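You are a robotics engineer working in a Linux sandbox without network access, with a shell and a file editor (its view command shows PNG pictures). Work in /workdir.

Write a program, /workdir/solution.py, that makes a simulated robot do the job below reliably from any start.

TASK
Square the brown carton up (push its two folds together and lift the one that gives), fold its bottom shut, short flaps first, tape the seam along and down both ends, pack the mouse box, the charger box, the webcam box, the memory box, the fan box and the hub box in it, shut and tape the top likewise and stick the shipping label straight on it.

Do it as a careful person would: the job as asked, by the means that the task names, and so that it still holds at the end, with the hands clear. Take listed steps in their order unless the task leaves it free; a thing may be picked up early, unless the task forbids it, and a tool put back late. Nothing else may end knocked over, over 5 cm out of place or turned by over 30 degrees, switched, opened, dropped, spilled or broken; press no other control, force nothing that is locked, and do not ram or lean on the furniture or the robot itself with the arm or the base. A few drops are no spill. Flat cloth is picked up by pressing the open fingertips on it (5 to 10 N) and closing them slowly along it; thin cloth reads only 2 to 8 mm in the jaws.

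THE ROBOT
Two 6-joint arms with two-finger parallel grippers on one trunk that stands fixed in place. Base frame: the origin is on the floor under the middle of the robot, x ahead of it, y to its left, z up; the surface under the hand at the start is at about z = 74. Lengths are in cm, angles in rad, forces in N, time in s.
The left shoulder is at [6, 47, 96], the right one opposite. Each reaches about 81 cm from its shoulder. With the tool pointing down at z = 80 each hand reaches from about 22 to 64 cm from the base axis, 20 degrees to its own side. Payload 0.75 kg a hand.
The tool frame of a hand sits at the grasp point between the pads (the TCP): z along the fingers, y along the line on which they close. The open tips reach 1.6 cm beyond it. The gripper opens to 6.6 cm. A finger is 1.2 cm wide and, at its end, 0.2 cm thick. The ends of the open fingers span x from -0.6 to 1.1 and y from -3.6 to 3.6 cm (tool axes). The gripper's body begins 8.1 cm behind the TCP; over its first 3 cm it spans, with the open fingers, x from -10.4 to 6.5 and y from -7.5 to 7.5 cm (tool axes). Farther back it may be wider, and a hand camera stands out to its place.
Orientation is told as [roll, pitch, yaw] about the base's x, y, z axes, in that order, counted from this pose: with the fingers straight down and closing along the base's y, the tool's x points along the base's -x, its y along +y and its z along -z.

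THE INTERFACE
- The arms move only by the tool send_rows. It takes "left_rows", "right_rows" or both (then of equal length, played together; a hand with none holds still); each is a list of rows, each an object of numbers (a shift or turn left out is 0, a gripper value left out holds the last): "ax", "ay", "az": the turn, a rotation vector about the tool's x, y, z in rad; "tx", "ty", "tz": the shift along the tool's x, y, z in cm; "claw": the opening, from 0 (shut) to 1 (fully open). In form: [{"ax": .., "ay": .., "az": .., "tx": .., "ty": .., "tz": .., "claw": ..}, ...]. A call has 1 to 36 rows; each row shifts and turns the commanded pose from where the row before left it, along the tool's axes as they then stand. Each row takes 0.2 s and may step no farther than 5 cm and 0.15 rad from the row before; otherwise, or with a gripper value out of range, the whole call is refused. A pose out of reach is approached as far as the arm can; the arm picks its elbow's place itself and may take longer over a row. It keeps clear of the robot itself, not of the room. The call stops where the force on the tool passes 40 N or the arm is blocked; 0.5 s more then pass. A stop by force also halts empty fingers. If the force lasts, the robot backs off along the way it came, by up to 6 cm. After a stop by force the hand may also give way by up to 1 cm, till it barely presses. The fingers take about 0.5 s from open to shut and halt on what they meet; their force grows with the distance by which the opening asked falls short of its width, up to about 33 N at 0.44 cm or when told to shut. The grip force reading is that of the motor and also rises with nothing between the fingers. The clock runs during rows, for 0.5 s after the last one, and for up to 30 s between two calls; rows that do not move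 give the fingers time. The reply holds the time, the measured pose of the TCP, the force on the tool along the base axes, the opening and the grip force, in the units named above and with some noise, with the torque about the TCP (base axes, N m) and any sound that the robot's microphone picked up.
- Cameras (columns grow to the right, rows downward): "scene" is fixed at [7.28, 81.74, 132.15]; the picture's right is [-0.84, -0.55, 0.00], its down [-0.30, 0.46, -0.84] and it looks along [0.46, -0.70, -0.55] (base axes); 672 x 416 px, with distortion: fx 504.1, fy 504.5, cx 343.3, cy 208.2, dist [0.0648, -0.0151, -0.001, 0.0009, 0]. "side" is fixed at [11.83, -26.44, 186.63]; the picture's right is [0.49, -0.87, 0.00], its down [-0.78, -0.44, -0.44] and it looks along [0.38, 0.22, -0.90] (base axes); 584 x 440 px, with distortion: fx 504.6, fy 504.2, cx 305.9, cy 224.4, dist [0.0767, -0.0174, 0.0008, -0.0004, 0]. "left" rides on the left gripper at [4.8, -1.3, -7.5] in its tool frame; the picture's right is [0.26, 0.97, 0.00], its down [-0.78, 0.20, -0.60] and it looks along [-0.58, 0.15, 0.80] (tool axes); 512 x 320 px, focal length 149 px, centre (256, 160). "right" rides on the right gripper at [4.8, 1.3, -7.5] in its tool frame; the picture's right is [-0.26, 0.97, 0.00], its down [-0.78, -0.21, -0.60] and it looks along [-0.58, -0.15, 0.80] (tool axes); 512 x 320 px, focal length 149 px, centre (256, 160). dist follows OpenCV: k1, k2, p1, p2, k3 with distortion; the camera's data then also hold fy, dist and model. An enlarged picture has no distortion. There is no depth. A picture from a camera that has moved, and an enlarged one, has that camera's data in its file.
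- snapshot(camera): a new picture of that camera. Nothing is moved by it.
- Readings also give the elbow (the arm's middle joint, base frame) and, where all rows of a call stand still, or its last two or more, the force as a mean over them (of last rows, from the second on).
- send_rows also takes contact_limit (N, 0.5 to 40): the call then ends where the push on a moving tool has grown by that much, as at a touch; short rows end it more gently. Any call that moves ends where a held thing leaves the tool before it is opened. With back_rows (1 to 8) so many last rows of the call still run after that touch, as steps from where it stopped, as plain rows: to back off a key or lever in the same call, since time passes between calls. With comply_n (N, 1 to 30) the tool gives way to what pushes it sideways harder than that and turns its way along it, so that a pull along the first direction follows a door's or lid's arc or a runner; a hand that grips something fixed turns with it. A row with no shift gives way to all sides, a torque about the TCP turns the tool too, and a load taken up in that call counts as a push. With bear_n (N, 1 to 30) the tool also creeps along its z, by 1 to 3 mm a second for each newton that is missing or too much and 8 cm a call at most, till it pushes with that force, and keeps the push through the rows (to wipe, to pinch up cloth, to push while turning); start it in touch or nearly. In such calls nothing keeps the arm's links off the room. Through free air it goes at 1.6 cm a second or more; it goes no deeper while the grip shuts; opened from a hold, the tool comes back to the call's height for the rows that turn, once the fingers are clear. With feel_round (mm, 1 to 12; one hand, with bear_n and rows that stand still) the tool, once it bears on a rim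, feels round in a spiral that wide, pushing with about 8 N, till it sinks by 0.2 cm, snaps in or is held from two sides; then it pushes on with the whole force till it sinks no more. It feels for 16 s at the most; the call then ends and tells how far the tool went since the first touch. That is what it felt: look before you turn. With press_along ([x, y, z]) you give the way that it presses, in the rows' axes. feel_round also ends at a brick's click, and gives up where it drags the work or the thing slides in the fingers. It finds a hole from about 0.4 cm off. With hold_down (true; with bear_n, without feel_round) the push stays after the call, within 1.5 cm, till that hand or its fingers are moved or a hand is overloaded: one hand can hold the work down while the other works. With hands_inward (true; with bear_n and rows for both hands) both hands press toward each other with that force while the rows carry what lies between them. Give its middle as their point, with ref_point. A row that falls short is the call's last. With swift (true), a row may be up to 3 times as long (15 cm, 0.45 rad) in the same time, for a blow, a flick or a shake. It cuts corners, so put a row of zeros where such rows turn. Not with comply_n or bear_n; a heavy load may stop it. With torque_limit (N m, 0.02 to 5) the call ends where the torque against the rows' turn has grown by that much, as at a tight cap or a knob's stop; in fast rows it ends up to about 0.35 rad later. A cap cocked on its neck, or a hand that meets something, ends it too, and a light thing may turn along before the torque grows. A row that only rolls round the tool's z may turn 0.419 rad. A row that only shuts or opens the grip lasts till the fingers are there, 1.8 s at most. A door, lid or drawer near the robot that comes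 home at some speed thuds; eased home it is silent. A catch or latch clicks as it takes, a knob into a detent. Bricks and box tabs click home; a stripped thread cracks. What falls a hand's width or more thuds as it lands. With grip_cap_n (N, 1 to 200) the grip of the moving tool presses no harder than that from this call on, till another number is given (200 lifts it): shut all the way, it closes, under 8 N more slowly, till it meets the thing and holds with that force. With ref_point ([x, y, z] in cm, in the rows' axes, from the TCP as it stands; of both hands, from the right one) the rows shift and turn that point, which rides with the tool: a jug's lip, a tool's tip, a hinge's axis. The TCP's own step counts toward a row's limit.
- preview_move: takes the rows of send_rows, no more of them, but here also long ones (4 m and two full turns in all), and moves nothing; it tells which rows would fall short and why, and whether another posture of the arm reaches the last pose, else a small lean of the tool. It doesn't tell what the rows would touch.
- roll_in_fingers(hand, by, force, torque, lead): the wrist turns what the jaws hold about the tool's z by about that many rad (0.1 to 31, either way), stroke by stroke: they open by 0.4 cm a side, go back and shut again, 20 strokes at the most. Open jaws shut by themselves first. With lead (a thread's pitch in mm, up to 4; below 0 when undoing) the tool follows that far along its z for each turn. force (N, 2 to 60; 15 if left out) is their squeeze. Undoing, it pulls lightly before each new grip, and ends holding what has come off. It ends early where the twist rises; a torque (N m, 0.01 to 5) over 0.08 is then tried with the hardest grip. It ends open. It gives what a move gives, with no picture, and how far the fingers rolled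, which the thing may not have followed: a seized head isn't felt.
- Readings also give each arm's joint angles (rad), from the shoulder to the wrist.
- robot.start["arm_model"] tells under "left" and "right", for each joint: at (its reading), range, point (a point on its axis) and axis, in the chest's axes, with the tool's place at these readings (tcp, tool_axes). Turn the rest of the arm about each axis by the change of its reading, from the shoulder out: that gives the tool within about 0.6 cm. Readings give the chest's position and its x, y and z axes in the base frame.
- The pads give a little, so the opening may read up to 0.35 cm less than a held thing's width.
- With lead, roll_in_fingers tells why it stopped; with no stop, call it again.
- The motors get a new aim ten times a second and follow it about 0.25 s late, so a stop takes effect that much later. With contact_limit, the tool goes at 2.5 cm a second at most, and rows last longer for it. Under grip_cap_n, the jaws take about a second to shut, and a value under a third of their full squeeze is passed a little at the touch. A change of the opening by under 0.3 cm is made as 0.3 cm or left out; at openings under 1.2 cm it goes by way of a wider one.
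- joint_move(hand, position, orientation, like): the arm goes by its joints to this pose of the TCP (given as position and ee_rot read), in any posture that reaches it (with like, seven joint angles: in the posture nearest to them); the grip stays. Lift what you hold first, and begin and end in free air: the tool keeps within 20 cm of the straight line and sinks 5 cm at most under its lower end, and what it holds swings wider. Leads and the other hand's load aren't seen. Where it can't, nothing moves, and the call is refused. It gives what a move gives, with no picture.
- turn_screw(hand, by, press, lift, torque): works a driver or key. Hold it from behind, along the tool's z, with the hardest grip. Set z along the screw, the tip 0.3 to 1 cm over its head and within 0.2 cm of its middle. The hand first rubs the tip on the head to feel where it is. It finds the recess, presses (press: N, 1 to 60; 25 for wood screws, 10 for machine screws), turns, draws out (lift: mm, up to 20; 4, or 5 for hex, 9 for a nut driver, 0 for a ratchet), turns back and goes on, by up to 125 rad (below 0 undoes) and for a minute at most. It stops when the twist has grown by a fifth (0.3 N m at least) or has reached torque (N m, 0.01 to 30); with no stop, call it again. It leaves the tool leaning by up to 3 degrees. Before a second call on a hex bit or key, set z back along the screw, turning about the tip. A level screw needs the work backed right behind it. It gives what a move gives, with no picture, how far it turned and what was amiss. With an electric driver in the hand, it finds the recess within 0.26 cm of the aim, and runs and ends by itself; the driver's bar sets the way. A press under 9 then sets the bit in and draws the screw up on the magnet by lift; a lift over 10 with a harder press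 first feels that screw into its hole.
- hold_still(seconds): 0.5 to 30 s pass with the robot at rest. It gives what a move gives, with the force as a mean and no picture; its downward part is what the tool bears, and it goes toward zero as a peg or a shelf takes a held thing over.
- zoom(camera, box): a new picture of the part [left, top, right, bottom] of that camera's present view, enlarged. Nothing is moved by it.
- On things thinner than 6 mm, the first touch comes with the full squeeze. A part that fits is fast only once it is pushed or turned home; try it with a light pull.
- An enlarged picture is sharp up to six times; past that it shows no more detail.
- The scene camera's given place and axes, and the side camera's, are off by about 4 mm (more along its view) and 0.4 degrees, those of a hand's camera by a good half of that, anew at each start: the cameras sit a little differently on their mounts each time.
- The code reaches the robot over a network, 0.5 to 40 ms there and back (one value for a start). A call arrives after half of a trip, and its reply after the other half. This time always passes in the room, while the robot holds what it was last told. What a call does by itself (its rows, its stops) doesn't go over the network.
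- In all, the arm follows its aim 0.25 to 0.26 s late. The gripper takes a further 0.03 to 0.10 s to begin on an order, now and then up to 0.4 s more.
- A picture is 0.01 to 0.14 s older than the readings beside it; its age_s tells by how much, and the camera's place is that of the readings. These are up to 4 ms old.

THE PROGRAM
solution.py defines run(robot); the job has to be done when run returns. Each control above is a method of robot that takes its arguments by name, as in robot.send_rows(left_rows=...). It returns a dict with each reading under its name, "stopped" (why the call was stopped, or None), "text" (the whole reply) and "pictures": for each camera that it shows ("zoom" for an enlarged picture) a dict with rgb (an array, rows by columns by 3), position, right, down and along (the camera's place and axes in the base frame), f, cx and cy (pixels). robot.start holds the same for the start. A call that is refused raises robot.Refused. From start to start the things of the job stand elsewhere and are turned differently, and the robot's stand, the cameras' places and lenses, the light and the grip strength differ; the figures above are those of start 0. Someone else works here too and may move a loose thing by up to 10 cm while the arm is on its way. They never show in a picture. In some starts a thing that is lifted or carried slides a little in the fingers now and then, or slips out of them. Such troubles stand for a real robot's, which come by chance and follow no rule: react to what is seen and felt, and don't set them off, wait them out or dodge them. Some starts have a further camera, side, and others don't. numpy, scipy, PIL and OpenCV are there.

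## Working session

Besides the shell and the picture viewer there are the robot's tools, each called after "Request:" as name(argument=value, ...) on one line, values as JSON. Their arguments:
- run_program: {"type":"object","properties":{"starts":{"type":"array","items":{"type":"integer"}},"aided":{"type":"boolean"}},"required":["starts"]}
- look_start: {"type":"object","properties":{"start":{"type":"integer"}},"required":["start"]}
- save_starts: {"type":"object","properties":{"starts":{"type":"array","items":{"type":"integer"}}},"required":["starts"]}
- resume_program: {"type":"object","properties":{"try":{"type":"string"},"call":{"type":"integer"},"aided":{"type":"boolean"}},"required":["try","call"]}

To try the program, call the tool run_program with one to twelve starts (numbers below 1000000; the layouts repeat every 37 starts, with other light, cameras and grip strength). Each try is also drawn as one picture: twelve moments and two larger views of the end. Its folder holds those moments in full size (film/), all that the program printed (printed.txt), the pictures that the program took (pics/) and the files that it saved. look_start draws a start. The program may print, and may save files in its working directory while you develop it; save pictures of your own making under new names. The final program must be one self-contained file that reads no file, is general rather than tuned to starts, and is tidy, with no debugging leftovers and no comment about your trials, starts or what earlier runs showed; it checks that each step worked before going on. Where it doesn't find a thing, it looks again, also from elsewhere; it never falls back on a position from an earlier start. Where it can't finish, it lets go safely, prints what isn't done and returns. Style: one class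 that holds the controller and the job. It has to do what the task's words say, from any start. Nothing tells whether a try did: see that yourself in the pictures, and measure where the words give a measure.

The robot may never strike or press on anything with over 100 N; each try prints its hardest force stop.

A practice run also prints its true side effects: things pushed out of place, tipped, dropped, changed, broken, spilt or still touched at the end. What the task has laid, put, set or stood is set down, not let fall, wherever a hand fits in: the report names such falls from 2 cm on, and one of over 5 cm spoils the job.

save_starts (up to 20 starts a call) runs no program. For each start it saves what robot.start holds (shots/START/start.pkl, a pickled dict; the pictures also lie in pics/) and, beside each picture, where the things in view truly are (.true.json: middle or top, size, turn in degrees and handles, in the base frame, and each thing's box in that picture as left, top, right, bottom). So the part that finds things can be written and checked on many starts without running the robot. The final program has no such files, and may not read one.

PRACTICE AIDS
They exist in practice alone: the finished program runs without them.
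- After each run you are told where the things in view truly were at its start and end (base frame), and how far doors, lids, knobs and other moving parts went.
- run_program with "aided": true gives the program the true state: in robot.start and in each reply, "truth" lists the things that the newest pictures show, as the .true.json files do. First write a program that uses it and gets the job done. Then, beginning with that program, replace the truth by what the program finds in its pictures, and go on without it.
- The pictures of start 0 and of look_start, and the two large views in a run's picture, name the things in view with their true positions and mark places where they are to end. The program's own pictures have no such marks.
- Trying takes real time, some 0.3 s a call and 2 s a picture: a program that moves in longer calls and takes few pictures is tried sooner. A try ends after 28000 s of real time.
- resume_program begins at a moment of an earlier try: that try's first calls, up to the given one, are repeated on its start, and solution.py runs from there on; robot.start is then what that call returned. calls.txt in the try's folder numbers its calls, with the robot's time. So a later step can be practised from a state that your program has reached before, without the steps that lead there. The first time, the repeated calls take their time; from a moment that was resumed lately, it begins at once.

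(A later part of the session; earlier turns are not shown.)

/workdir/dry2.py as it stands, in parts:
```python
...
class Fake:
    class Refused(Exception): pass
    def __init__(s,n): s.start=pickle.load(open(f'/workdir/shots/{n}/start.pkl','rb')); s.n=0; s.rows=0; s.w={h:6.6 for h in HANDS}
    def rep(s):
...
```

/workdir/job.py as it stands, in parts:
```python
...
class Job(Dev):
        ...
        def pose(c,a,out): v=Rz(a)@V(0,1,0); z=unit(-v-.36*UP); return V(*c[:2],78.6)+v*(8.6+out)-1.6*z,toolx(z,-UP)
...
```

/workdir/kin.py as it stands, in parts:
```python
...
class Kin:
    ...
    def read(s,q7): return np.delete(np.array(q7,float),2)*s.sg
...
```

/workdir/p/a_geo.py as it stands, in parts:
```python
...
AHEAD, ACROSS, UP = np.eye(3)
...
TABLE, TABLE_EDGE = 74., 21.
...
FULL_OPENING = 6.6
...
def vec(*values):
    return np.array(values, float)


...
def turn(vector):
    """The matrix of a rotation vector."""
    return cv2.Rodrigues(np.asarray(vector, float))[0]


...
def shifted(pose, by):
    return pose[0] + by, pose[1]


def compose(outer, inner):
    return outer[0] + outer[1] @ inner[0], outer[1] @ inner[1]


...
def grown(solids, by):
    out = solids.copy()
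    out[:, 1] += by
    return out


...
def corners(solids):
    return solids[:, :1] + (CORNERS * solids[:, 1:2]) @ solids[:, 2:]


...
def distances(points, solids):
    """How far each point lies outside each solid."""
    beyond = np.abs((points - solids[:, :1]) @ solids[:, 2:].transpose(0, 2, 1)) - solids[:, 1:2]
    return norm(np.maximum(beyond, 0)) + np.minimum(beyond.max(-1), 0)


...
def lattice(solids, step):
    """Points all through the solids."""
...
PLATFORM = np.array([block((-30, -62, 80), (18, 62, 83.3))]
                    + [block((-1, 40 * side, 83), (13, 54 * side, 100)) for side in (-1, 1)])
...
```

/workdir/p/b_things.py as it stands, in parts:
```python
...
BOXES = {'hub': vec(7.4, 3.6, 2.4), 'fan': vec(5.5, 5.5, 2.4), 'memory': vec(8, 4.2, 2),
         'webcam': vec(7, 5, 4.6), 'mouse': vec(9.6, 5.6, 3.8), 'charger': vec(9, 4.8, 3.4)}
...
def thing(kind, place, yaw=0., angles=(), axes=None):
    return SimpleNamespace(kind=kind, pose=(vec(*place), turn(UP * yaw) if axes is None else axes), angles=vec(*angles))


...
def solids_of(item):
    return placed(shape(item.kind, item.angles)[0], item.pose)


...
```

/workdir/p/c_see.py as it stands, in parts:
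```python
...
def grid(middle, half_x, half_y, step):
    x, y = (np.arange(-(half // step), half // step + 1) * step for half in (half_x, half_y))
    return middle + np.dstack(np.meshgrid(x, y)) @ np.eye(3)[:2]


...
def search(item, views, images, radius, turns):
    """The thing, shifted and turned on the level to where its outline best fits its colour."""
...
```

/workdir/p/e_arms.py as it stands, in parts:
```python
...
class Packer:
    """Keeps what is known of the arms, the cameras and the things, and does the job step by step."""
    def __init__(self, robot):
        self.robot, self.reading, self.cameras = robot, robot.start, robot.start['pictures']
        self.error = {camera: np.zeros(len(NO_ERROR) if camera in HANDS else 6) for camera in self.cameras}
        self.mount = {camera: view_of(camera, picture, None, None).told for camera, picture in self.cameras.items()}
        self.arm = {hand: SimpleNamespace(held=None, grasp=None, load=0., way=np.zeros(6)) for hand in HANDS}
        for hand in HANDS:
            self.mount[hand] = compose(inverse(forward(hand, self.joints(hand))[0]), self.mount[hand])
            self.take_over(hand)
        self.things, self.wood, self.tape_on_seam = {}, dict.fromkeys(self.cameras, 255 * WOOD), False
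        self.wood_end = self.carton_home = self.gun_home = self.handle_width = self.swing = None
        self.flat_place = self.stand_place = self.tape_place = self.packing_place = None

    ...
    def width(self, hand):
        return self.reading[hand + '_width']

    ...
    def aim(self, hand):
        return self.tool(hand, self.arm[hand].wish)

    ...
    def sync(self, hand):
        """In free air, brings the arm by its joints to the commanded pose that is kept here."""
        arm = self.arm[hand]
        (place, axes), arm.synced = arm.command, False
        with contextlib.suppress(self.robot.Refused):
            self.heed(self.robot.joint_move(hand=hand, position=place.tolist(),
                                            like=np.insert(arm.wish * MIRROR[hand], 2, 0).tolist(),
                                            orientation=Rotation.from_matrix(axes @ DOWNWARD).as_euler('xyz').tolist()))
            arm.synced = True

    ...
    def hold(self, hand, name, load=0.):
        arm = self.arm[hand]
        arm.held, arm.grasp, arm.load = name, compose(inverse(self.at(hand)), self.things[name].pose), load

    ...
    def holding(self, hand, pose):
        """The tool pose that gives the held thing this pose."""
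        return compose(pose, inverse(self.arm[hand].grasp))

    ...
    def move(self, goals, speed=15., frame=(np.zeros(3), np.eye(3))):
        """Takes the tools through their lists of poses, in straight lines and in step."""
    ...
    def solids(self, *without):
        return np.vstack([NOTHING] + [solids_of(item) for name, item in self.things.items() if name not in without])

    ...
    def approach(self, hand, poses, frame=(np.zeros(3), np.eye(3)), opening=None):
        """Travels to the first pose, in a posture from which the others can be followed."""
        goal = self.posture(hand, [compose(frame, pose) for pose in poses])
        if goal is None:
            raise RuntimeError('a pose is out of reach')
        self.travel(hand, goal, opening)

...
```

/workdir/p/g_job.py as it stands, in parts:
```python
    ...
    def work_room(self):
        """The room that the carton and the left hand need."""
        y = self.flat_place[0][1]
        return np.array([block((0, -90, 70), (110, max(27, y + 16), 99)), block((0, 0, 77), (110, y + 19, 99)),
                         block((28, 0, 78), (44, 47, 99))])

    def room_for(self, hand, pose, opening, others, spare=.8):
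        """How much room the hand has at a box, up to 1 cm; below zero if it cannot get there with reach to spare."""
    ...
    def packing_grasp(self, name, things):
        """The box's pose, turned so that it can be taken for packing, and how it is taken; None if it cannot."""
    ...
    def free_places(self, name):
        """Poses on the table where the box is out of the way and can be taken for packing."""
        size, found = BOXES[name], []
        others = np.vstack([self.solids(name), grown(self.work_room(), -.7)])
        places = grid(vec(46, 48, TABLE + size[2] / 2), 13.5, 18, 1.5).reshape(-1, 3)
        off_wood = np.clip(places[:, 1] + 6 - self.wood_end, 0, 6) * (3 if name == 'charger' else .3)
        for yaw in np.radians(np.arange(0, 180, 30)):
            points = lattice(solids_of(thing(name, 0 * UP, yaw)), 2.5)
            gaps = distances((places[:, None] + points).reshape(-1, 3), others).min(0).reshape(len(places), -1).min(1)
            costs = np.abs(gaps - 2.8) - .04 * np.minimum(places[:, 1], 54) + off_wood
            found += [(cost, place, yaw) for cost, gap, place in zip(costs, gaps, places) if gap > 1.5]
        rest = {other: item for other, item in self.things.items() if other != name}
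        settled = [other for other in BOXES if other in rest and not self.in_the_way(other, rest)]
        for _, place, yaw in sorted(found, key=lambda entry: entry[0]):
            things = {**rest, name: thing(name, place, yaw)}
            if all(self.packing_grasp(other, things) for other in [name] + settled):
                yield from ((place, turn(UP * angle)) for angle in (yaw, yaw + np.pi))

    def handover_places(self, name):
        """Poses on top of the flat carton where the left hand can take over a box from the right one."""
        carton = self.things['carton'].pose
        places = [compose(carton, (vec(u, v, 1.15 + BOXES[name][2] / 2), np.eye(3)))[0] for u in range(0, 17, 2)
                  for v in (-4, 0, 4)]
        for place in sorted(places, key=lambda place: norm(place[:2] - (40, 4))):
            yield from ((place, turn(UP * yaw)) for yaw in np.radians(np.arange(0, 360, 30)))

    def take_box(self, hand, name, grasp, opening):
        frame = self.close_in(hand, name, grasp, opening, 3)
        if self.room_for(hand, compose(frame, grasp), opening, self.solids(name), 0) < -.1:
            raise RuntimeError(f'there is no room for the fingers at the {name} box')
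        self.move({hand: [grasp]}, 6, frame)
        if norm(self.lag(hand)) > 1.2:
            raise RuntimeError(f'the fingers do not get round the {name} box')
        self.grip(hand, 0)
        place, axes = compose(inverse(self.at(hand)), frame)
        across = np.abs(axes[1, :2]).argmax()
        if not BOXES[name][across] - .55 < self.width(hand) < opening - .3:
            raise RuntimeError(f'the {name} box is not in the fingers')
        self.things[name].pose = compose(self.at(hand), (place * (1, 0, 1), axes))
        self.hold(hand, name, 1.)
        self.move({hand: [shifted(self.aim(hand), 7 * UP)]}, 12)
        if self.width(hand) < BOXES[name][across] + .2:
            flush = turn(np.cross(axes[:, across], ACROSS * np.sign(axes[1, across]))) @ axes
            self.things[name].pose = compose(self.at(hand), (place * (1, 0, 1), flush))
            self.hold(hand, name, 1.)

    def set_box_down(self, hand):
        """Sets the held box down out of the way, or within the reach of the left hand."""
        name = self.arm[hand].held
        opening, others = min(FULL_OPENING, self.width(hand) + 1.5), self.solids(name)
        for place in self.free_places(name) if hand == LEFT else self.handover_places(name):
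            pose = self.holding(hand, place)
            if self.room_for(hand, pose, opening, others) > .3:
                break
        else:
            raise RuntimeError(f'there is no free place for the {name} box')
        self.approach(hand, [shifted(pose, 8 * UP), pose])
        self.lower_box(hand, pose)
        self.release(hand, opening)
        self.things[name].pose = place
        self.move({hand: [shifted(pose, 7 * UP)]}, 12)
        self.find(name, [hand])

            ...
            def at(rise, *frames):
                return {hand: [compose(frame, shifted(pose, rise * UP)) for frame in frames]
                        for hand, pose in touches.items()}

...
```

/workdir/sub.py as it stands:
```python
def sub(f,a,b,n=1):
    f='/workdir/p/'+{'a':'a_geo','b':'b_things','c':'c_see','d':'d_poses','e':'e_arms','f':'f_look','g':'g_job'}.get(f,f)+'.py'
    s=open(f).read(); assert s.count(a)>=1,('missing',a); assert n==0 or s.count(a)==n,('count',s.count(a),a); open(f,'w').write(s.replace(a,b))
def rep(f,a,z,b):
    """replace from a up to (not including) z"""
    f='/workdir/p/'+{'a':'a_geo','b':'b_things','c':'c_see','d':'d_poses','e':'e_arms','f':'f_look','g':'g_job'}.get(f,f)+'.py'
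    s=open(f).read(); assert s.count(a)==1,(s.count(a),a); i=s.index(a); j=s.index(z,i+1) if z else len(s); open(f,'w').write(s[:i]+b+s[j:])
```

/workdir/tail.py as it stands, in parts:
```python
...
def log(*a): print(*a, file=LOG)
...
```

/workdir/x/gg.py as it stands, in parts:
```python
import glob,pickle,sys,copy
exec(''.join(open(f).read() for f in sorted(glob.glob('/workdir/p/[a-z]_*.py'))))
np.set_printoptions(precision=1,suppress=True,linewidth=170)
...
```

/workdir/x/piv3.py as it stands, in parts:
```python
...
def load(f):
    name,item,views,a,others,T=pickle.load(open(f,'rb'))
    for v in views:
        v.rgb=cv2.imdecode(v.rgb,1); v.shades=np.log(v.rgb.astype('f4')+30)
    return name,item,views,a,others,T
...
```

```bash
cd /workdir && cat > x/fp.py <<'E'
import pickle,glob,time
exec(''.join(open(f).read() for f in sorted(glob.glob('/workdir/p/[a-z]_*.py'))))
np.set_printoptions(precision=1,suppress=True,linewidth=170)
d=pickle.load(open(f'runs/118_start326/e124.pkl','rb'))[0]
p=Packer.__new__(Packer); vars(p).update(d)
name='mouse'; size=BOXES[name]
S=8; im=np.full((70*S,70*S,3),255,'u1')
def px(q): return (int((85-q[1])*S),int((85-q[0])*S))
def draw(so,c):
    for c8 in corners(so): cv2.polylines(im,[cv2.convexHull(np.array([px(q) for q in c8.reshape(-1,3)]))],True,c,1)
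draw(p.work_room(),(0,0,255)); draw(PLATFORM,(99,99,99))
for n,t in p.things.items():
    if n in BOXES: draw(solids_of(t),(0,0,0)); cv2.putText(im,n,px(t.pose[0]),0,.4,(0,0,0))
others=np.vstack([p.solids(name),grown(p.work_room(),-.7)]); hand_others=p.solids(name)
places=grid(vec(48,52,TABLE+size[2]/2),21,24,1.5).reshape(-1,3)
rest={o:i for o,i in p.things.items() if o!=name}
t0=time.time()
for yaw in np.radians(np.arange(0,180,30)):
    points=lattice(solids_of(thing(name,0*UP,yaw)),2.5)
    gaps=distances((places[:,None]+points).reshape(-1,3),others).min(0).reshape(len(places),-1).min(1)
    for g,pl in zip(gaps,places):
        if g>1.2:
            ok=any(p.room_for(LEFT,p.holding(LEFT,(pl,turn(UP*a))),6.6,hand_others)>.3 for a in (yaw,yaw+np.pi))
            if ok:
                pk=p.packing_grasp(name,{**rest,name:thing(name,pl,yaw)})
                cv2.circle(im,px(pl),4 if pk else 2,(0,160,0) if pk else (255,0,0),-1); print(pl[:2],round(np.degrees(yaw)),round(g,1),bool(pk),end='; ')
print(time.time()-t0); cv2.imwrite('v/m.png',im)
E
python3 x/fp.py | cut -c1-2500
```

```text
[63.  44.5] 0 1.4 True; [27.  50.5] 0 1.3 True; [28.5 50.5] 0 1.3 True; [36.  50.5] 0 1.4 True; [39.  50.5] 0 1.7 True; [28.5 68.5] 0 1.6 True; [30.  68.5] 0 1.2 True; [31.5 68.5] 0 1.3 False; [48.  68.5] 0 1.9 True; [49.5 68.5] 0 2.6 True; [51.  68.5] 0 2.1 True; [52.5 68.5] 0 1.6 True; [54.  68.5] 0 1.9 True; [55.5 68.5] 0 1.6 True; [57.  68.5] 0 1.7 True; [58.5 68.5] 0 1.8 True; [60.  68.5] 0 1.6 False; [27. 70.] 0 2.7 True; [28.5 70. ] 0 2.9 True; [30. 70.] 0 2.7 True; [31.5 70. ] 0 2.7 True; [33. 70.] 0 2.9 True; [34.5 70. ] 0 2.2 True; [36. 70.] 0 2.1 True; [37.5 70. ] 0 2.1 True; [39. 70.] 0 2.3 True; [40.5 70. ] 0 2.0 True; [42. 70.] 0 2.1 True; [43.5 70. ] 0 2.2 True; [45. 70.]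 0 2.0 True; [46.5 70. ] 0 2.5 True; [48. 70.] 0 3.2 True; [49.5 70. ] 0 3.9 True; [51. 70.] 0 3.5 True; [52.5 70. ] 0 3.1 True; [54. 70.] 0 3.3 True; [55.5 70. ] 0 3.1 True; [57. 70.] 0 3.1 True; [58.5 70. ] 0 3.2 True; [27.  71.5] 0 4.2 True; [28.5 71.5] 0 4.3 True; [30.  71.5] 0 4.2 True; [31.5 71.5] 0 4.2 True; [33.  71.5] 0 4.3 True; [34.5 71.5] 0 3.7 True; [36.  71.5] 0 3.6 True; [37.5 71.5] 0 3.5 True; [39.  71.5] 0 3.7 True; [40.5 71.5] 0 3.5 True; [42.  71.5] 0 3.6 True; [43.5 71.5] 0 3.6 True; [45.  71.5] 0 3.5 True; [46.5 71.5] 0 3.8 True; [48.  71.5] 0 4.5 True; [49.5 71.5] 0 5.2 True; [51.  71.5] 0 4.9 True; [52.5 71.5] 0 4.6 True; [54.  71.5] 0 4.7 True; [55.5 71.5] 0 4.6 True; [57.  71.5] 0 4.6 True; [58.5 71.5] 0 4.6 True; [27. 73.] 0 5.7 True; [28.5 73. ] 0 5.8 True; [30. 73.] 0 5.7 True; [31.5 73. ] 0 5.7 True; [33. 73.] 0 5.6 True; [34.5 73. ] 0 5.1 True; [36. 73.] 0 5.0 True; [37.5 73. ] 0 5.0 True; [39. 73.] 0 5.1 True; [40.5 73. ] 0 5.0 True; [42. 73.] 0 5.1 True; [43.5 73. ] 0 5.1 True; [45. 73.] 0 5.0 True; [46.5 73. ] 0 5.2 True; [48. 73.] 0 5.8 True; [49.5 73. ] 0 6.5 True; [51. 73.] 0 6.3 True; [52.5 73. ] 0 6.1 True; [54. 73.] 0 6.2 True; [55.5 73. ] 0 6.1 True; [57. 73.] 0 6.1 True; [27.  74.5] 0 7.2 True; [28.5 74.5] 0 7.3 True; [30.  74.5] 0 7.2 True; [31.5 74.5] 0 7.2 True; [33.  74.5] 0 7.0 True; [34.5 74.5] 0 6.6 True; [36.  74.5] 0 6.5 True; [37.5 74.5] 0 6.5 True; [39.  74.5] 0 6.6 True; [40.5 74.5] 0 6.5 True; [42.  74.5] 0 6.6 True; [43.5 74.5] 0 6.6 True; [45.  74.5] 0 6.5 True; [46.5 74.5] 0 6.7 True; [48.  74.5] 0 7.1 True; [49.5 74.5] 0 7.8 True; [51.  74.5] 0 7.8 True; [52.5 74.5] 0 7.6 True; [54.  74.5] 0 7.6 True; [55.5 74.5] 0 7.6 True; [57.  74.5] 0 7.6 True; [27. 76.] 0 8.7 True; [28.5 76. ] 0 8.7 True; [30. 76.] 0 8.7 True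; [3
```

View /workdir/v/m.png

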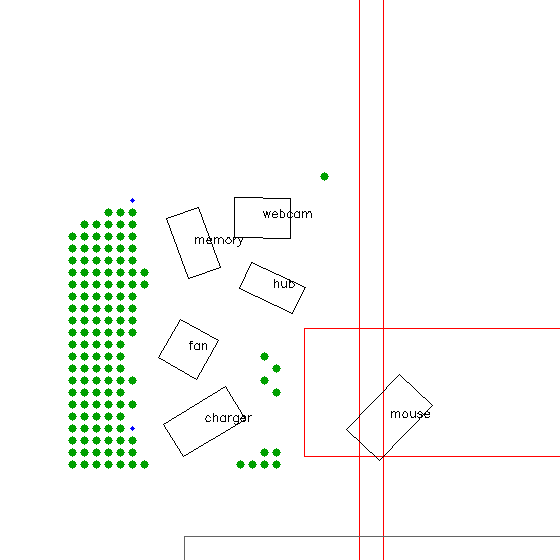

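```bash
cd /workdir; grep -h -o "wood_end [0-9.]* y0 [0-9]*" runs/11[0-8]_start*/log.txt | sort | uniq -c | awk '{printf "%s/%s ", $3,$5}'; cat > x/tv.py <<'E'
import pickle,glob,sys
exec(''.join(open(f).read() for f in sorted(glob.glob('/workdir/p/[a-z]_*.py'))))
rows=[]
for n in map(int,sys.argv[1:]):
    st=pickle.load(open(f'shots/{n}/start.pkl','rb')); ims=[]
    for cam in ('side','scene'):
        pic=st['pictures'][cam]
        X,Y=np.meshgrid(np.arange(85,15,-.4),np.arange(95,20,-.4),indexing='ij'); P=np.stack([X,Y,0*X+74],-1)-pic['position']
        z=P@np.array(pic['along']); u=P@np.array(pic['right'])/z; v=P@np.array(pic['down'])/z; r2=u*u+v*v; k=1+pic['dist'][0]*r2+pic['dist'][1]*r2*r2
        im=cv2.remap(np.ascontiguousarray(pic['rgb'][...,::-1]),(u*k*pic['f']+pic['cx']).astype('f4'),(v*k*pic['f']+pic['cy']).astype('f4'),cv2.INTER_LINEAR)
        for y in (66,76): c=int((95-y)/.4); im[::4,c]=(0,0,255)
        cv2.putText(im,str(n),(2,14),0,.5,(0,0,255)); ims.append(im)
    rows.append(np.hstack(ims))
cv2.imwrite('v/m.png',np.vstack([np.hstack(rows[i:i+4]) for i in range(0,len(rows),4)]))
E
python3 x/tv.py 0 2 4 9 12 19 22 25 27 30 33 35
```

```text
50.0/9 56.0/9 60.0/9 61.0/10 61.0/11 61.0/9 65.0/13 65.0/15 66.0/12 66.0/14 66.0/15 66.0/17 67.0/15 70.0/18 70.0/21 71.0/16 71.0/17 71.0/18 71.0/21 72.0/18 72.0/19 73.0/19 74.0/15 74.0/18 74.0/20 74.0/21 
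```

View /workdir/v/m.png

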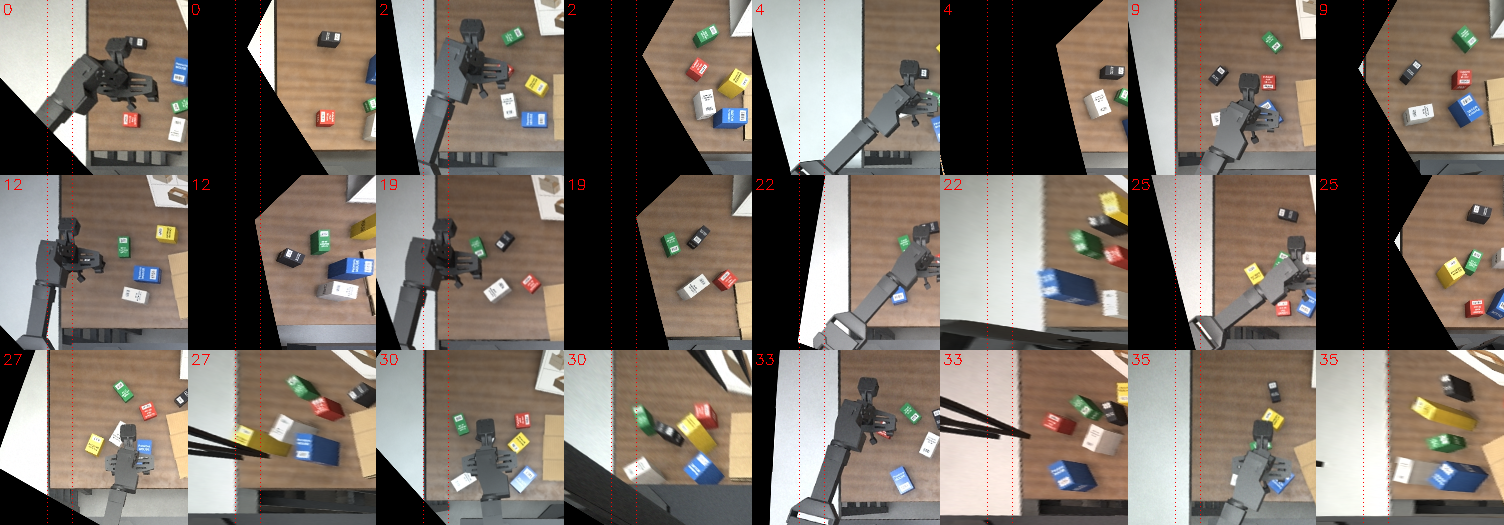

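```bash
cd /workdir && python3 - <<'E'
import glob,re
for f in sorted(glob.glob('runs/*/log.txt')):
    t=open(f).read(); m=re.search(r'wood_end ([\d.]+)',t)
    if not m: continue
    w=float(m[1])
    for l in t.split('\n'):
        g=re.search(r'spot (\w+) \w+ \[\s*([-\d.]+)\s+([-\d.]+).*(err.*tilt \d+).*set_box_down',l)
        if g and float(g[3])>w-3: print(f[5:-8],w,g[1],g[2],g[3],g[4])
E
```

```text
096_start115 51.0 webcam 47.05 53.23 err [-0.35  0.33  0.  ] -0.2 tilt 0
115_start300 50.0 webcam 59.58 53.97 err [-0.62  0.07  0.  ] -0.9 tilt 0
```

```bash
cd /workdir && PYTHONPATH=. python3 - <<'E'
from sub import *
sub('g',"places = grid(vec(46, 48, TABLE + size[2] / 2), 13.5, 18, 1.5).reshape(-1, 3)","places = grid(vec(46, 52.5, TABLE + size[2] / 2), 13.5, 22.5, 1.5).reshape(-1, 3)")
sub('g',"costs = np.abs(gaps - 2.8) - .04 * np.minimum(places[:, 1], 54) + off_wood","costs = np.abs(gaps - 2.8) + np.interp(places[:, 1], (30, 54, 64, 75), (1, 0, 0, 3)) + off_wood")
sub('g',"""        self.things[name].pose = compose(self.at(hand), (place * (1, 0, 1), axes))
        self.hold(hand, name, 1.)
        self.move({hand: [shifted(self.aim(hand), 7 * UP)]}, 12)
""","""        self.things[name].pose, self.taken_from = compose(self.at(hand), (place * (1, 0, 1), axes)), frame
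        self.hold(hand, name, 1.)
        self.move({hand: [shifted(self.aim(hand), 7 * UP)]}, 12)
""")
rep('g','        """Sets the held box down out of the way, or within the reach of the left hand."""',"        self.approach(hand, [shifted(pose, 8 * UP), pose])\n        self.lower_box",'''        """Sets the held box down out of the way, or within the reach of the left hand; else back where it lay."""
        name = self.arm[hand].held
        opening, others = min(FULL_OPENING, self.width(hand) + 1.5), self.solids(name)
        places = self.free_places(name) if hand == LEFT else self.handover_places(name)
        place = next((place for place in places if self.room_for(hand, self.holding(hand, place), opening, others) > .3),
                     self.taken_from)
        pose = self.holding(hand, place)
''')
sub('e',"self.wood_end = self.carton_home = self.gun_home = self.handle_width = self.swing = None","self.wood_end = self.carton_home = self.gun_home = self.taken_from = self.handle_width = self.swing = None")
E
awk 'length>120{print FILENAME": "FNR": "length}' p/*.py; sed -n '/def set_box_down/,/def lower_box/p' p/g_job.py; sed -n '/STEP 16/,/STEP 17/p' runs/118_start331/log.txt | cut -c1-220;  sed -n '/STEP 14/,/STEP 17/p' runs/118_start333/log.txt | cut -c1-220; W=300 H=230 python3 ver.py 118 331 333 325; python3 -c "
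import cv2; im=cv2.imread('/workdir/v/ver.png'); cv2.imwrite('/workdir/v/m.png',im[:,900:])"
```

```text
p/g_job.py: 118: 121
    def set_box_down(self, hand):
        """Sets the held box down out of the way, or within the reach of the left hand; else back where it lay."""
        name = self.arm[hand].held
        opening, others = min(FULL_OPENING, self.width(hand) + 1.5), self.solids(name)
        places = self.free_places(name) if hand == LEFT else self.handover_places(name)
        place = next((place for place in places if self.room_for(hand, self.holding(hand, place), opening, others) > .3),
                     self.taken_from)
        pose = self.holding(hand, place)
        self.approach(hand, [shifted(pose, 8 * UP), pose])
        self.lower_box(hand, pose)
        self.release(hand, opening)
        self.things[name].pose = place
        self.move({hand: [shifted(pose, 7 * UP)]}, 12)
        self.find(name, [hand])

    def lower_box(self, hand, pose):
STEP 16 shut and tape the top  call 721 t 1016 real 889
   727 spot carton crate [37.3 -5.7 79.2] yaw -0.2 [  0.  88.  89. -89. -90.] q0.92 c0.65 moved 0.0 | err [-0.03  0.15  0.  ] -0.2 bab=90 bat=-88 baw=90 frb=90 frt=-90 let=88 rib=90 rit=89 riw=90 | hover:1271 close_long_
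   738 spot carton crate [37.77 -5.42 79.2 ] yaw 0.1 [ 1. 90. 90. 90. 90.] q0.90 c0.53 moved 0.5 | err [0.02 0.03 0.  ] 0.1 bab=90 bat=83 baw=90 frb=90 frt=83 let=89 rit=89 riw=90 | check_seam:1798 close_long_flaps:1794 
   743 spot gun gun [ 44.98 -24.11  76.9 ] yaw 2.3 q0.95 c0.60 moved 0.0 | err [0.08 0.19 0.  ] 0.3 tilt 0 | hover:1271 close_in:1279 grip_gun:1915
   750 spot gun gun [ 45.   -24.12  76.9 ] yaw 2.5 q0.97 c0.64 moved 0.0 | err [0.1  0.18 0.  ] 0.5 tilt 0 | close_in:1282 grip_gun:1915 take_gun:1944
   757 gauge gun slid [ 0.23 -0.03 -0.08] [-0.4  0.8  0.1] w 2.16 | err [ 0.05 -0.04 -0.04] 0.6 tilt 91 | gauge_gun:1960 tape_seam:2050
   759 spot carton crate [37.88 -5.55 79.2 ] yaw 0.3 [ 1. 90. 90. 90. 90.] q0.93 c0.56 moved 0.2 | err [0.04 0.1  0.  ] 0.3 bab=90 bat=82 baw=90 frb=90 frt=83 let=89 rit=89 riw=90 | tape_seam:2051
    764 heard: rip
   771 gauge gun slid [0.3  0.01 0.04] [-0.1 -0.1 -0.7] w 2.60 | err [ 0.1   0.04 -0.19] -1.3 tilt 90 | gauge_gun:1960 tape_end:2007 tape_seam:2052
    773 heard: rip, rip
   777 gauge gun slid [ 0.3   0.04 -0.03] [0.4 0.8 0.9] w 2.16 | err [ 0.08  0.04 -0.06] 0.4 tilt 91 | gauge_gun:1960 tape_end:2015 tape_seam:2052
    779 heard: rip
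    780 heard: rip, rip
    782 heard: rip, rip, rip
    789 heard: rip
   795 gauge gun slid [ 0.06 -0.11  0.08] [-0.7 -1.9  0.7] w 2.72 | err [ 0.    0.07 -0.04] -0.6 tilt 88 | gauge_gun:1960 tape_end:2007 tape_seam:2064
    796 heard: rip
    797 heard: rip, rip
   801 gauge gun slid [-0.    0.23 -0.05] [-0.3  0.1  1.3] w 2.56 | err [ 0.08 -0.03  0.01] -0.8 tilt 89 | gauge_gun:1960 tape_end:2015 tape_seam:2064
    802 heard: snap
   808 gauge gun slid [0.62 0.05 0.07] [ 1.1  0.9 -0.2] w 2.16 | err [ 0.17 -0.01 -0.19] 0.1 tilt 91 | gauge_gun:1960 put_gun_back:1965 tape_seam:2068
   815 spot gun gun [ 45.23 -23.99  76.9 ] yaw 1.1 q0.96 c0.61 moved 0.5 | err [0.03 0.21 0.  ] 0.1 tilt 0 | let_go_of_gun:1930 put_gun_back:1968 tape_seam:2068
   817 spot carton crate [37.67 -4.88 79.2 ] yaw -1.1 [ 1. 90. 90. 90. 90.] q0.92 c0.53 moved 0.7 | err [0.04 0.07 0.  ] -0.1 bab=90 bat=88 baw=90 frb=90 frt=87 let=90 rit=90 | tape_seam:2070
   tape [0.21 0.2  0.19 0.41 0.39 0.36 0.33 0.33 0.33 0.33 0.33 0.33 0.33 0.32 0.34 0.35 0.36]
STEP 17 peel the label off  call 827 t 1174 real 1029
STEP 14 fold the short top flaps  call 759 t 992 real 890
   765 spot carton crate [37.29  6.26 79.2 ] yaw -1.4 [  0.   0.  -1. -90. -91.] q0.89 c0.56 moved 0.1 | err [-0.01  0.12  0.  ] -0.4 bat=-89 baw=89 frt=-91 leb=90 let=1 lew=91 rib=90 rit=0 riw=91 | hover:1271 bend_flaps
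   776 spot carton crate [37.27  6.37 79.2 ] yaw -1.2 [  0.  88.  88. -90. -91.] q0.88 c0.70 moved 0.1 | err [-0.    0.12  0.  ] -0.2 bat=-89 baw=89 frb=90 frt=-91 leb=90 let=88 lew=91 rib=90 rit=88 riw=91 | fold_top_sho
STEP 15 push the carton to the tape gun  call 776 t 1034 real 919
   782 spot carton crate [37.25  6.36 79.2 ] yaw -1.0 [  0.  88.  88. -90. -91.] q0.92 c0.56 moved 0.0 | err [0.01 0.11 0.  ] -0.0 bab=90 bat=-89 baw=89 frt=-91 leb=90 let=88 lew=91 rit=88 riw=91 | hover:1271 shove_to_ta
   788 spot carton crate [37.12 -5.86 79.2 ] yaw -0.3 [  0.  88.  88. -90. -91.] q0.92 c0.49 moved 0.2 | err [-0.02  0.19  0.  ] -0.3 bab=90 bat=-89 baw=89 leb=90 let=88 lew=91 rib=90 rit=88 riw=91 | shove_to_tape_place:
STEP 16 shut and tape the top  call 788 t 1061 real 939
   794 spot carton crate [37.14 -5.89 79.2 ] yaw -0.2 [  0.  88.  88. -90. -91.] q0.90 c0.58 moved 0.0 | err [0.01 0.16 0.  ] -0.2 bab=90 bat=-89 baw=89 frb=90 frt=-91 let=88 rib=90 rit=88 riw=91 | hover:1271 close_long_
   806 spot carton crate [37.96 -5.41 79.2 ] yaw 0.1 [ 1. 90. 90. 90. 90.] q0.90 c0.58 moved 0.9 | err [-0.05  0.04  0.  ] 0.1 bab=90 bat=78 baw=89 frb=90 frt=78 let=89 rit=89 riw=91 | check_seam:1798 close_long_flaps:17
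   811 spot gun gun [ 44.15 -30.59  76.9 ] yaw 0.2 q0.96 c0.58 moved 0.0 | err [0.05 0.21 0.  ] 0.2 tilt 0 | hover:1271 close_in:1279 grip_gun:1915
   817 spot gun gun [ 44.15 -30.58  76.9 ] yaw 0.3 q0.96 c0.60 moved 0.0 | err [0.05 0.22 0.  ] 0.3 tilt 0 | close_in:1282 grip_gun:1915 take_gun:1944
   824 gauge gun slid [0.05 0.33 0.03] [-0.1  0.  -0. ] w 2.16 | err [ 0.   -0.04 -0.02] -0.8 tilt 90 | gauge_gun:1960 tape_seam:2050
   826 spot carton crate [38.01 -5.55 79.2 ] yaw 0.1 [ 1. 90. 90. 90. 90.] q0.91 c0.55 moved 0.1 | err [0.01 0.01 0.  ] 0.1 bab=90 bat=78 baw=89 frb=90 frt=78 let=89 rit=89 riw=91 | tape_seam:2051
    828 heard: rip
   836 gauge gun slid [0.34 0.08 0.09] [ 0.6  0.1 -0.1] w 2.48 | err [ 0.02 -0.04 -0.14] -1.4 tilt 91 | gauge_gun:1960 tape_end:2007 tape_seam:2052
    838 heard: rip, rip
   842 gauge gun slid [ 0.26  0.01 -0.07] [-0.2  0.6  0.5] w 2.16 | err [-0.03 -0.02 -0.07] -1.7 tilt 91 | gauge_gun:1960 tape_end:2015 tape_seam:2052
    844 heard: rip
    845 heard: rip, rip
    847 heard: rip, rip, rip
    855 heard: rip
   862 gauge gun slid [0.06 0.03 0.11] [-0.3 -2.2  1. ] w 2.59 | err [ 0.04 -0.06  0.03] -0.7 tilt 90 | gauge_gun:1960 tape_end:2007 tape_seam:2064
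    863 heard: rip
    864 heard: rip, rip
   868 gauge gun slid [ 0.07  0.01 -0.06] [-0.7  0.6  0.4] w 2.48 | err [ 0.02 -0.06  0.08] -1.0 tilt 89 | gauge_gun:1960 tape_end:2015 tape_seam:2064
    869 heard: snap
   875 gauge gun slid [0.31 0.04 0.06] [ 0.6  1.2 -0.4] w 2.16 | err [ 0.08 -0.18 -0.14] 0.6 tilt 91 | gauge_gun:1960 put_gun_back:1965 tape_seam:2068
   882 spot gun gun [ 44.36 -30.97  76.9 ] yaw -0.8 q0.95 c0.63 moved 0.4 | err [0.06 0.23 0.  ] 0.2 tilt 0 | let_go_of_gun:1930 put_gun_back:1968 tape_seam:2068
   884 spot carton crate [37.52 -4.71 79.2 ] yaw -3.8 [ 1. 90. 90. 90. 90.] q0.80 c0.57 moved 1.0 | err [-0.05  0.06  0.  ] 0.2 bab=90 bat=88 baw=89 frt=88 let=90 rit=90 | tape_seam:2070
   tape [0.22 0.22 0.21 0.4  0.35 0.33 0.33 0.33 0.34 0.34 0.34 0.34 0.33 0.34 0.36 0.36 0.37]
STEP 17 peel the label off  call 894 t 1216 real 1070
```

View /workdir/v/m.png

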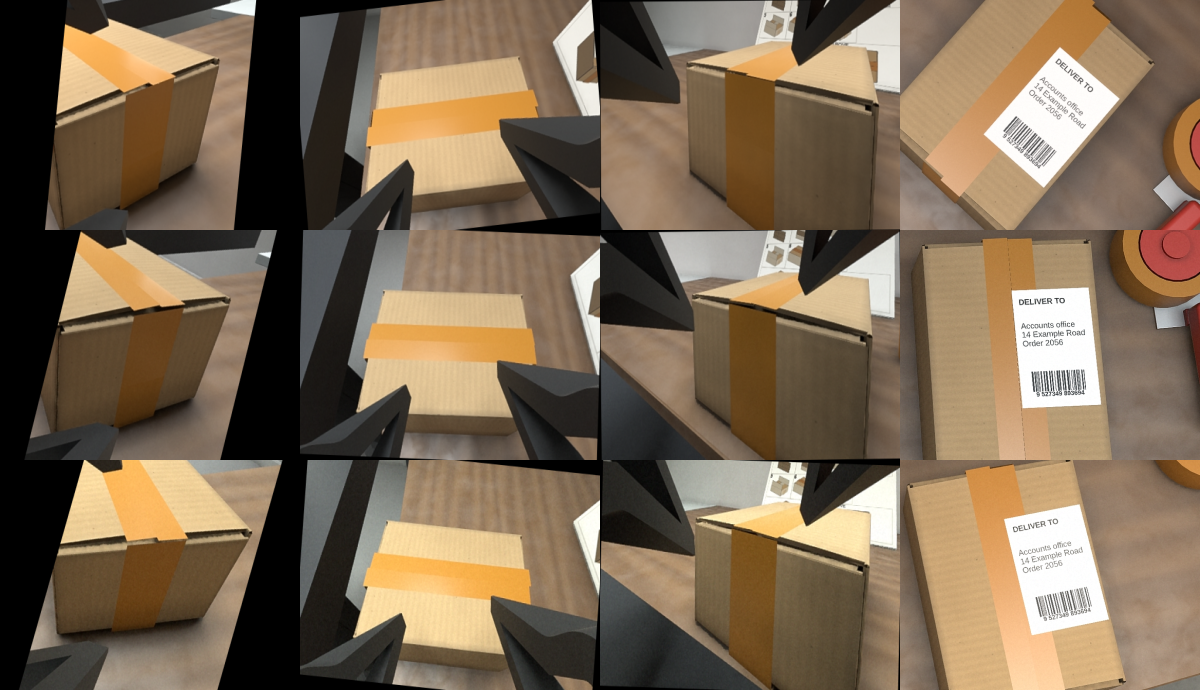

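```bash
cd /workdir && awk 'length>120 {print FILENAME": "FNR}' p/*.py; sed -n 85,150p p/g_job.py
```

```text
p/g_job.py: 118
    def handover_places(self, name):
        """Poses on top of the flat carton where the left hand can take over a box from the right one."""
        carton = self.things['carton'].pose
        places = [compose(carton, (vec(u, v, 1.15 + BOXES[name][2] / 2), np.eye(3)))[0] for u in range(0, 17, 2)
                  for v in (-4, 0, 4)]
        for place in sorted(places, key=lambda place: norm(place[:2] - (40, 4))):
            yield from ((place, turn(UP * yaw)) for yaw in np.radians(np.arange(0, 360, 30)))

    def take_box(self, hand, name, grasp, opening):
        frame = self.close_in(hand, name, grasp, opening, 3)
        if self.room_for(hand, compose(frame, grasp), opening, self.solids(name), 0) < -.1:
            raise RuntimeError(f'there is no room for the fingers at the {name} box')
        self.move({hand: [grasp]}, 6, frame)
        if norm(self.lag(hand)) > 1.2:
            raise RuntimeError(f'the fingers do not get round the {name} box')
        self.grip(hand, 0)
        place, axes = compose(inverse(self.at(hand)), frame)
        across = np.abs(axes[1, :2]).argmax()
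        if not BOXES[name][across] - .55 < self.width(hand) < opening - .3:
            raise RuntimeError(f'the {name} box is not in the fingers')
        self.things[name].pose, self.taken_from = compose(self.at(hand), (place * (1, 0, 1), axes)), frame
        self.hold(hand, name, 1.)
        self.move({hand: [shifted(self.aim(hand), 7 * UP)]}, 12)
        if self.width(hand) < BOXES[name][across] + .2:
            flush = turn(np.cross(axes[:, across], ACROSS * np.sign(axes[1, across]))) @ axes
            self.things[name].pose = compose(self.at(hand), (place * (1, 0, 1), flush))
            self.hold(hand, name, 1.)

    def set_box_down(self, hand):
        """Sets the held box down out of the way, or within the reach of the left hand; else back where it lay."""
        name = self.arm[hand].held
        opening, others = min(FULL_OPENING, self.width(hand) + 1.5), self.solids(name)
        places = self.free_places(name) if hand == LEFT else self.handover_places(name)
        place = next((place for place in places if self.room_for(hand, self.holding(hand, place), opening, others) > .3),
                     self.taken_from)
        pose = self.holding(hand, place)
        self.approach(hand, [shifted(pose, 8 * UP), pose])
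        self.lower_box(hand, pose)
        self.release(hand, opening)
        self.things[name].pose = place
        self.move({hand: [shifted(pose, 7 * UP)]}, 12)
        self.find(name, [hand])

    def lower_box(self, hand, pose):
        """One that has swung down in the fingers touches early, and is laid over on the end that it touches with."""
        if self.lower(hand, shifted(pose, 2 * UP)):
            self.settle(hand, within=.3)
        else:
            back = -np.copysign(1, self.arm[hand].grasp[0][0]) * unit(at_height(pose[1][:, 0], 0))
            rise = self.aim(hand)[0][2] - pose[0][2]
            self.move({hand: [shifted(pose, rise * mix(UP, back, angle)) for angle in (.3, .6, .9)]}, 3)
        self.move({hand: [pose]}, 4)

    def lay_flat(self, name):
        """Pushes a box that stands on edge, or leans on another thing, toward the side where there is more room."""
        (place, axes), others = self.things[name].pose, self.solids(name)
        ends = corners(solids_of(self.things[name])).reshape(-1, 3)
        height, way = np.ptp(ends[:, 2]), unit(at_height(axes[:, 2], 0))
        ways = sorted((way, -way), key=lambda way: -gap_between(at_height(place + 5 * way, TABLE + 1)[None], others))
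        for way, lean, hand, flip in itertools.product(ways, (0, .3, .6), HANDS, (1, -1)):
            fingers = mix(-UP, unit(at_height(place - SHOULDER[hand], 0)), lean), flip * np.cross(way, UP)
            behind = np.ptp(ends @ way) / 2 + 1.5
            run = [fingertips(at_height(place + along * way, TABLE + rise), *fingers) for along, rise in
                   ((-behind, height + 4), (-behind, .85 * height), (2.5, .6 * height), (2.5, height + 5))]
            if all(self.room_for(hand, pose, 0, others) > .3 for pose in run[1:3]):
                self.approach(hand, run, opening=0)
```

```bash
cd /workdir && cat > /tmp/e.py <<'E'
from sub import *
sub('g',"""        place = next((place for place in places if self.room_for(hand, self.holding(hand, place), opening, others) > .3),
                     self.taken_from)
""","""        roomy = (place for place in places if self.room_for(hand, self.holding(hand, place), opening, others) > .3)
        place = next(roomy, self.taken_from)
""")
E
PYTHONPATH=. python3 /tmp/e.py; awk 'length>120 {print FILENAME": "FNR}' p/*.py; ./build run=118_start326 from=1 v=0; sed -n 1,84p p/g_job.py
```

```text
resume 118_start326 call 60
    # ------------------------------------------------------------ the boxes

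    def lay_out_work(self):
        """Chooses the places where the carton is opened, stood up, taped and packed, clear of the tape gun.

        If the gun lies too far left for the arm to hold it out over the carton, it is to move over a little.
        """
        gun, feeder = self.things['gun'], solids_of(self.things['feeder'])
        solids = solids_of(gun)
        edge = corners(solids)[..., 1].max()
        shift = np.clip(edge + 16, 0, min(3.8, gap_between(lattice(solids, 1), feeder) - 1)) if edge > -14.5 else 0
        self.gun_home, edge = shifted(gun.pose, -shift * ACROSS), edge - shift
        hand_edge = hand_points(compose(self.gun_home, AT_HANDLE), ROUND_HANDLE)[:, 1].max()
        self.stand_place = vec(38.3, max(0, edge + 16), 0)
        self.tape_place = vec(37.6, max(-6, edge + 10, hand_edge + 9.6), 0)
        self.packing_place = vec(37.5, np.clip(edge + 24, 6, 9.5), 0)
        for y in max(9, edge + 31) + np.arange(10):
            self.flat_place = vec(44.3, y, TABLE), turn(UP * np.radians(-100))
            hand = hand_points(compose(self.flat_place, at_fold(-1, 28.5, .1, .55)), FULL_OPENING)
            if gap_between(hand + shift * ACROSS, solids) > 1:
                break

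    def work_room(self):
        """The room that the carton and the left hand need."""
        y = self.flat_place[0][1]
        return np.array([block((0, -90, 70), (110, max(27, y + 16), 99)), block((0, 0, 77), (110, y + 19, 99)),
                         block((28, 0, 78), (44, 47, 99))])

    def room_for(self, hand, pose, opening, others, spare=.8):
        """How much room the hand has at a box, up to 1 cm; below zero if it cannot get there with reach to spare."""
        farther = shifted(pose, spare * unit(pose[0] - SHOULDER[hand]))
        if self.wrist_bend(hand, [shifted(pose, 8 * UP), shifted(farther, 8 * UP), farther, pose]) < .18:
            return -1
        points = hand_points(pose, opening)
        return min(1, gap_between(points, np.vstack([PLATFORM, others])),
                   points[-len(BODY_POINTS):, 2].min() - TABLE - .5)

    def best_grasp(self, hand, name):
        """The cost, the pose in the box's axes and the opening of the best way to take a box."""
        item, size, others, best = self.things[name], BOXES[name], self.solids(name), (9, None, None)
        for lean, flip in itertools.product(LEANS, range(4)):
            if awkwardness(lean) >= best[0]:
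                break
            for shift in {0, -np.sign(lean[0]) * (size[flip % 2] / 2 - 1.6)}:
                way = gripping(size, flip, .5, shift, *lean)
                room = self.room_for(hand, compose(item.pose, way[0]), way[1], others) if way else -1
                cost = awkwardness(lean) + .02 * abs(shift) + 2 * (1 - room)
                if room > .1 and cost < best[0]:
                    best = cost, *way
        return best

    def packing_grasp(self, name, things):
        """The box's pose, turned so that it can be taken for packing, and how it is taken; None if it cannot."""
        plan, size, names = PACKING[name], BOXES[name], list(PACKING)
        grasp, opening = gripping(size, 2, plan.lift, plan.shift)
        later = names[names.index(name) + 1:] + ['carton']
        others = np.vstack([solids_of(item) for other, item in things.items() if other in later])
        poses = [compose(things[name].pose, (0 * UP, turn(UP * SQUARE * flip)))
                 for flip in range(0, 4, 1 if size[0] == size[1] else 2)]
        rooms = [self.room_for(LEFT, compose(pose, grasp), opening, others) for pose in poses]
        return (poses[np.argmax(rooms)], grasp, opening) if max(rooms) > .4 else None

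    def in_the_way(self, name, things):
        points = lattice(solids_of(things[name]), 2)
        return gap_between(points, self.work_room()) < 0 or not self.packing_grasp(name, things)

    def free_places(self, name):
        """Poses on the table where the box is out of the way and can be taken for packing."""
        size, found = BOXES[name], []
        others = np.vstack([self.solids(name), grown(self.work_room(), -.7)])
        places = grid(vec(46, 52.5, TABLE + size[2] / 2), 13.5, 22.5, 1.5).reshape(-1, 3)
        off_wood = np.clip(places[:, 1] + 6 - self.wood_end, 0, 6) * (3 if name == 'charger' else .3)
        for yaw in np.radians(np.arange(0, 180, 30)):
            points = lattice(solids_of(thing(name, 0 * UP, yaw)), 2.5)
            gaps = distances((places[:, None] + points).reshape(-1, 3), others).min(0).reshape(len(places), -1).min(1)
            costs = np.abs(gaps - 2.8) + np.interp(places[:, 1], (30, 54, 64, 75), (1, 0, 0, 3)) + off_wood
            found += [(cost, place, yaw) for cost, gap, place in zip(costs, gaps, places) if gap > 1.5]
        rest = {other: item for other, item in self.things.items() if other != name}
        settled = [other for other in BOXES if other in rest and not self.in_the_way(other, rest)]
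        for _, place, yaw in sorted(found, key=lambda entry: entry[0]):
            things = {**rest, name: thing(name, place, yaw)}
            if all(self.packing_grasp(other, things) for other in [name] + settled):
                yield from ((place, turn(UP * angle)) for angle in (yaw, yaw + np.pi))
```

```bash
cd /workdir && W=170 H=125 python3 ver.py 118 324 327 328 329 330 332 334
```

```text
(no output)
```

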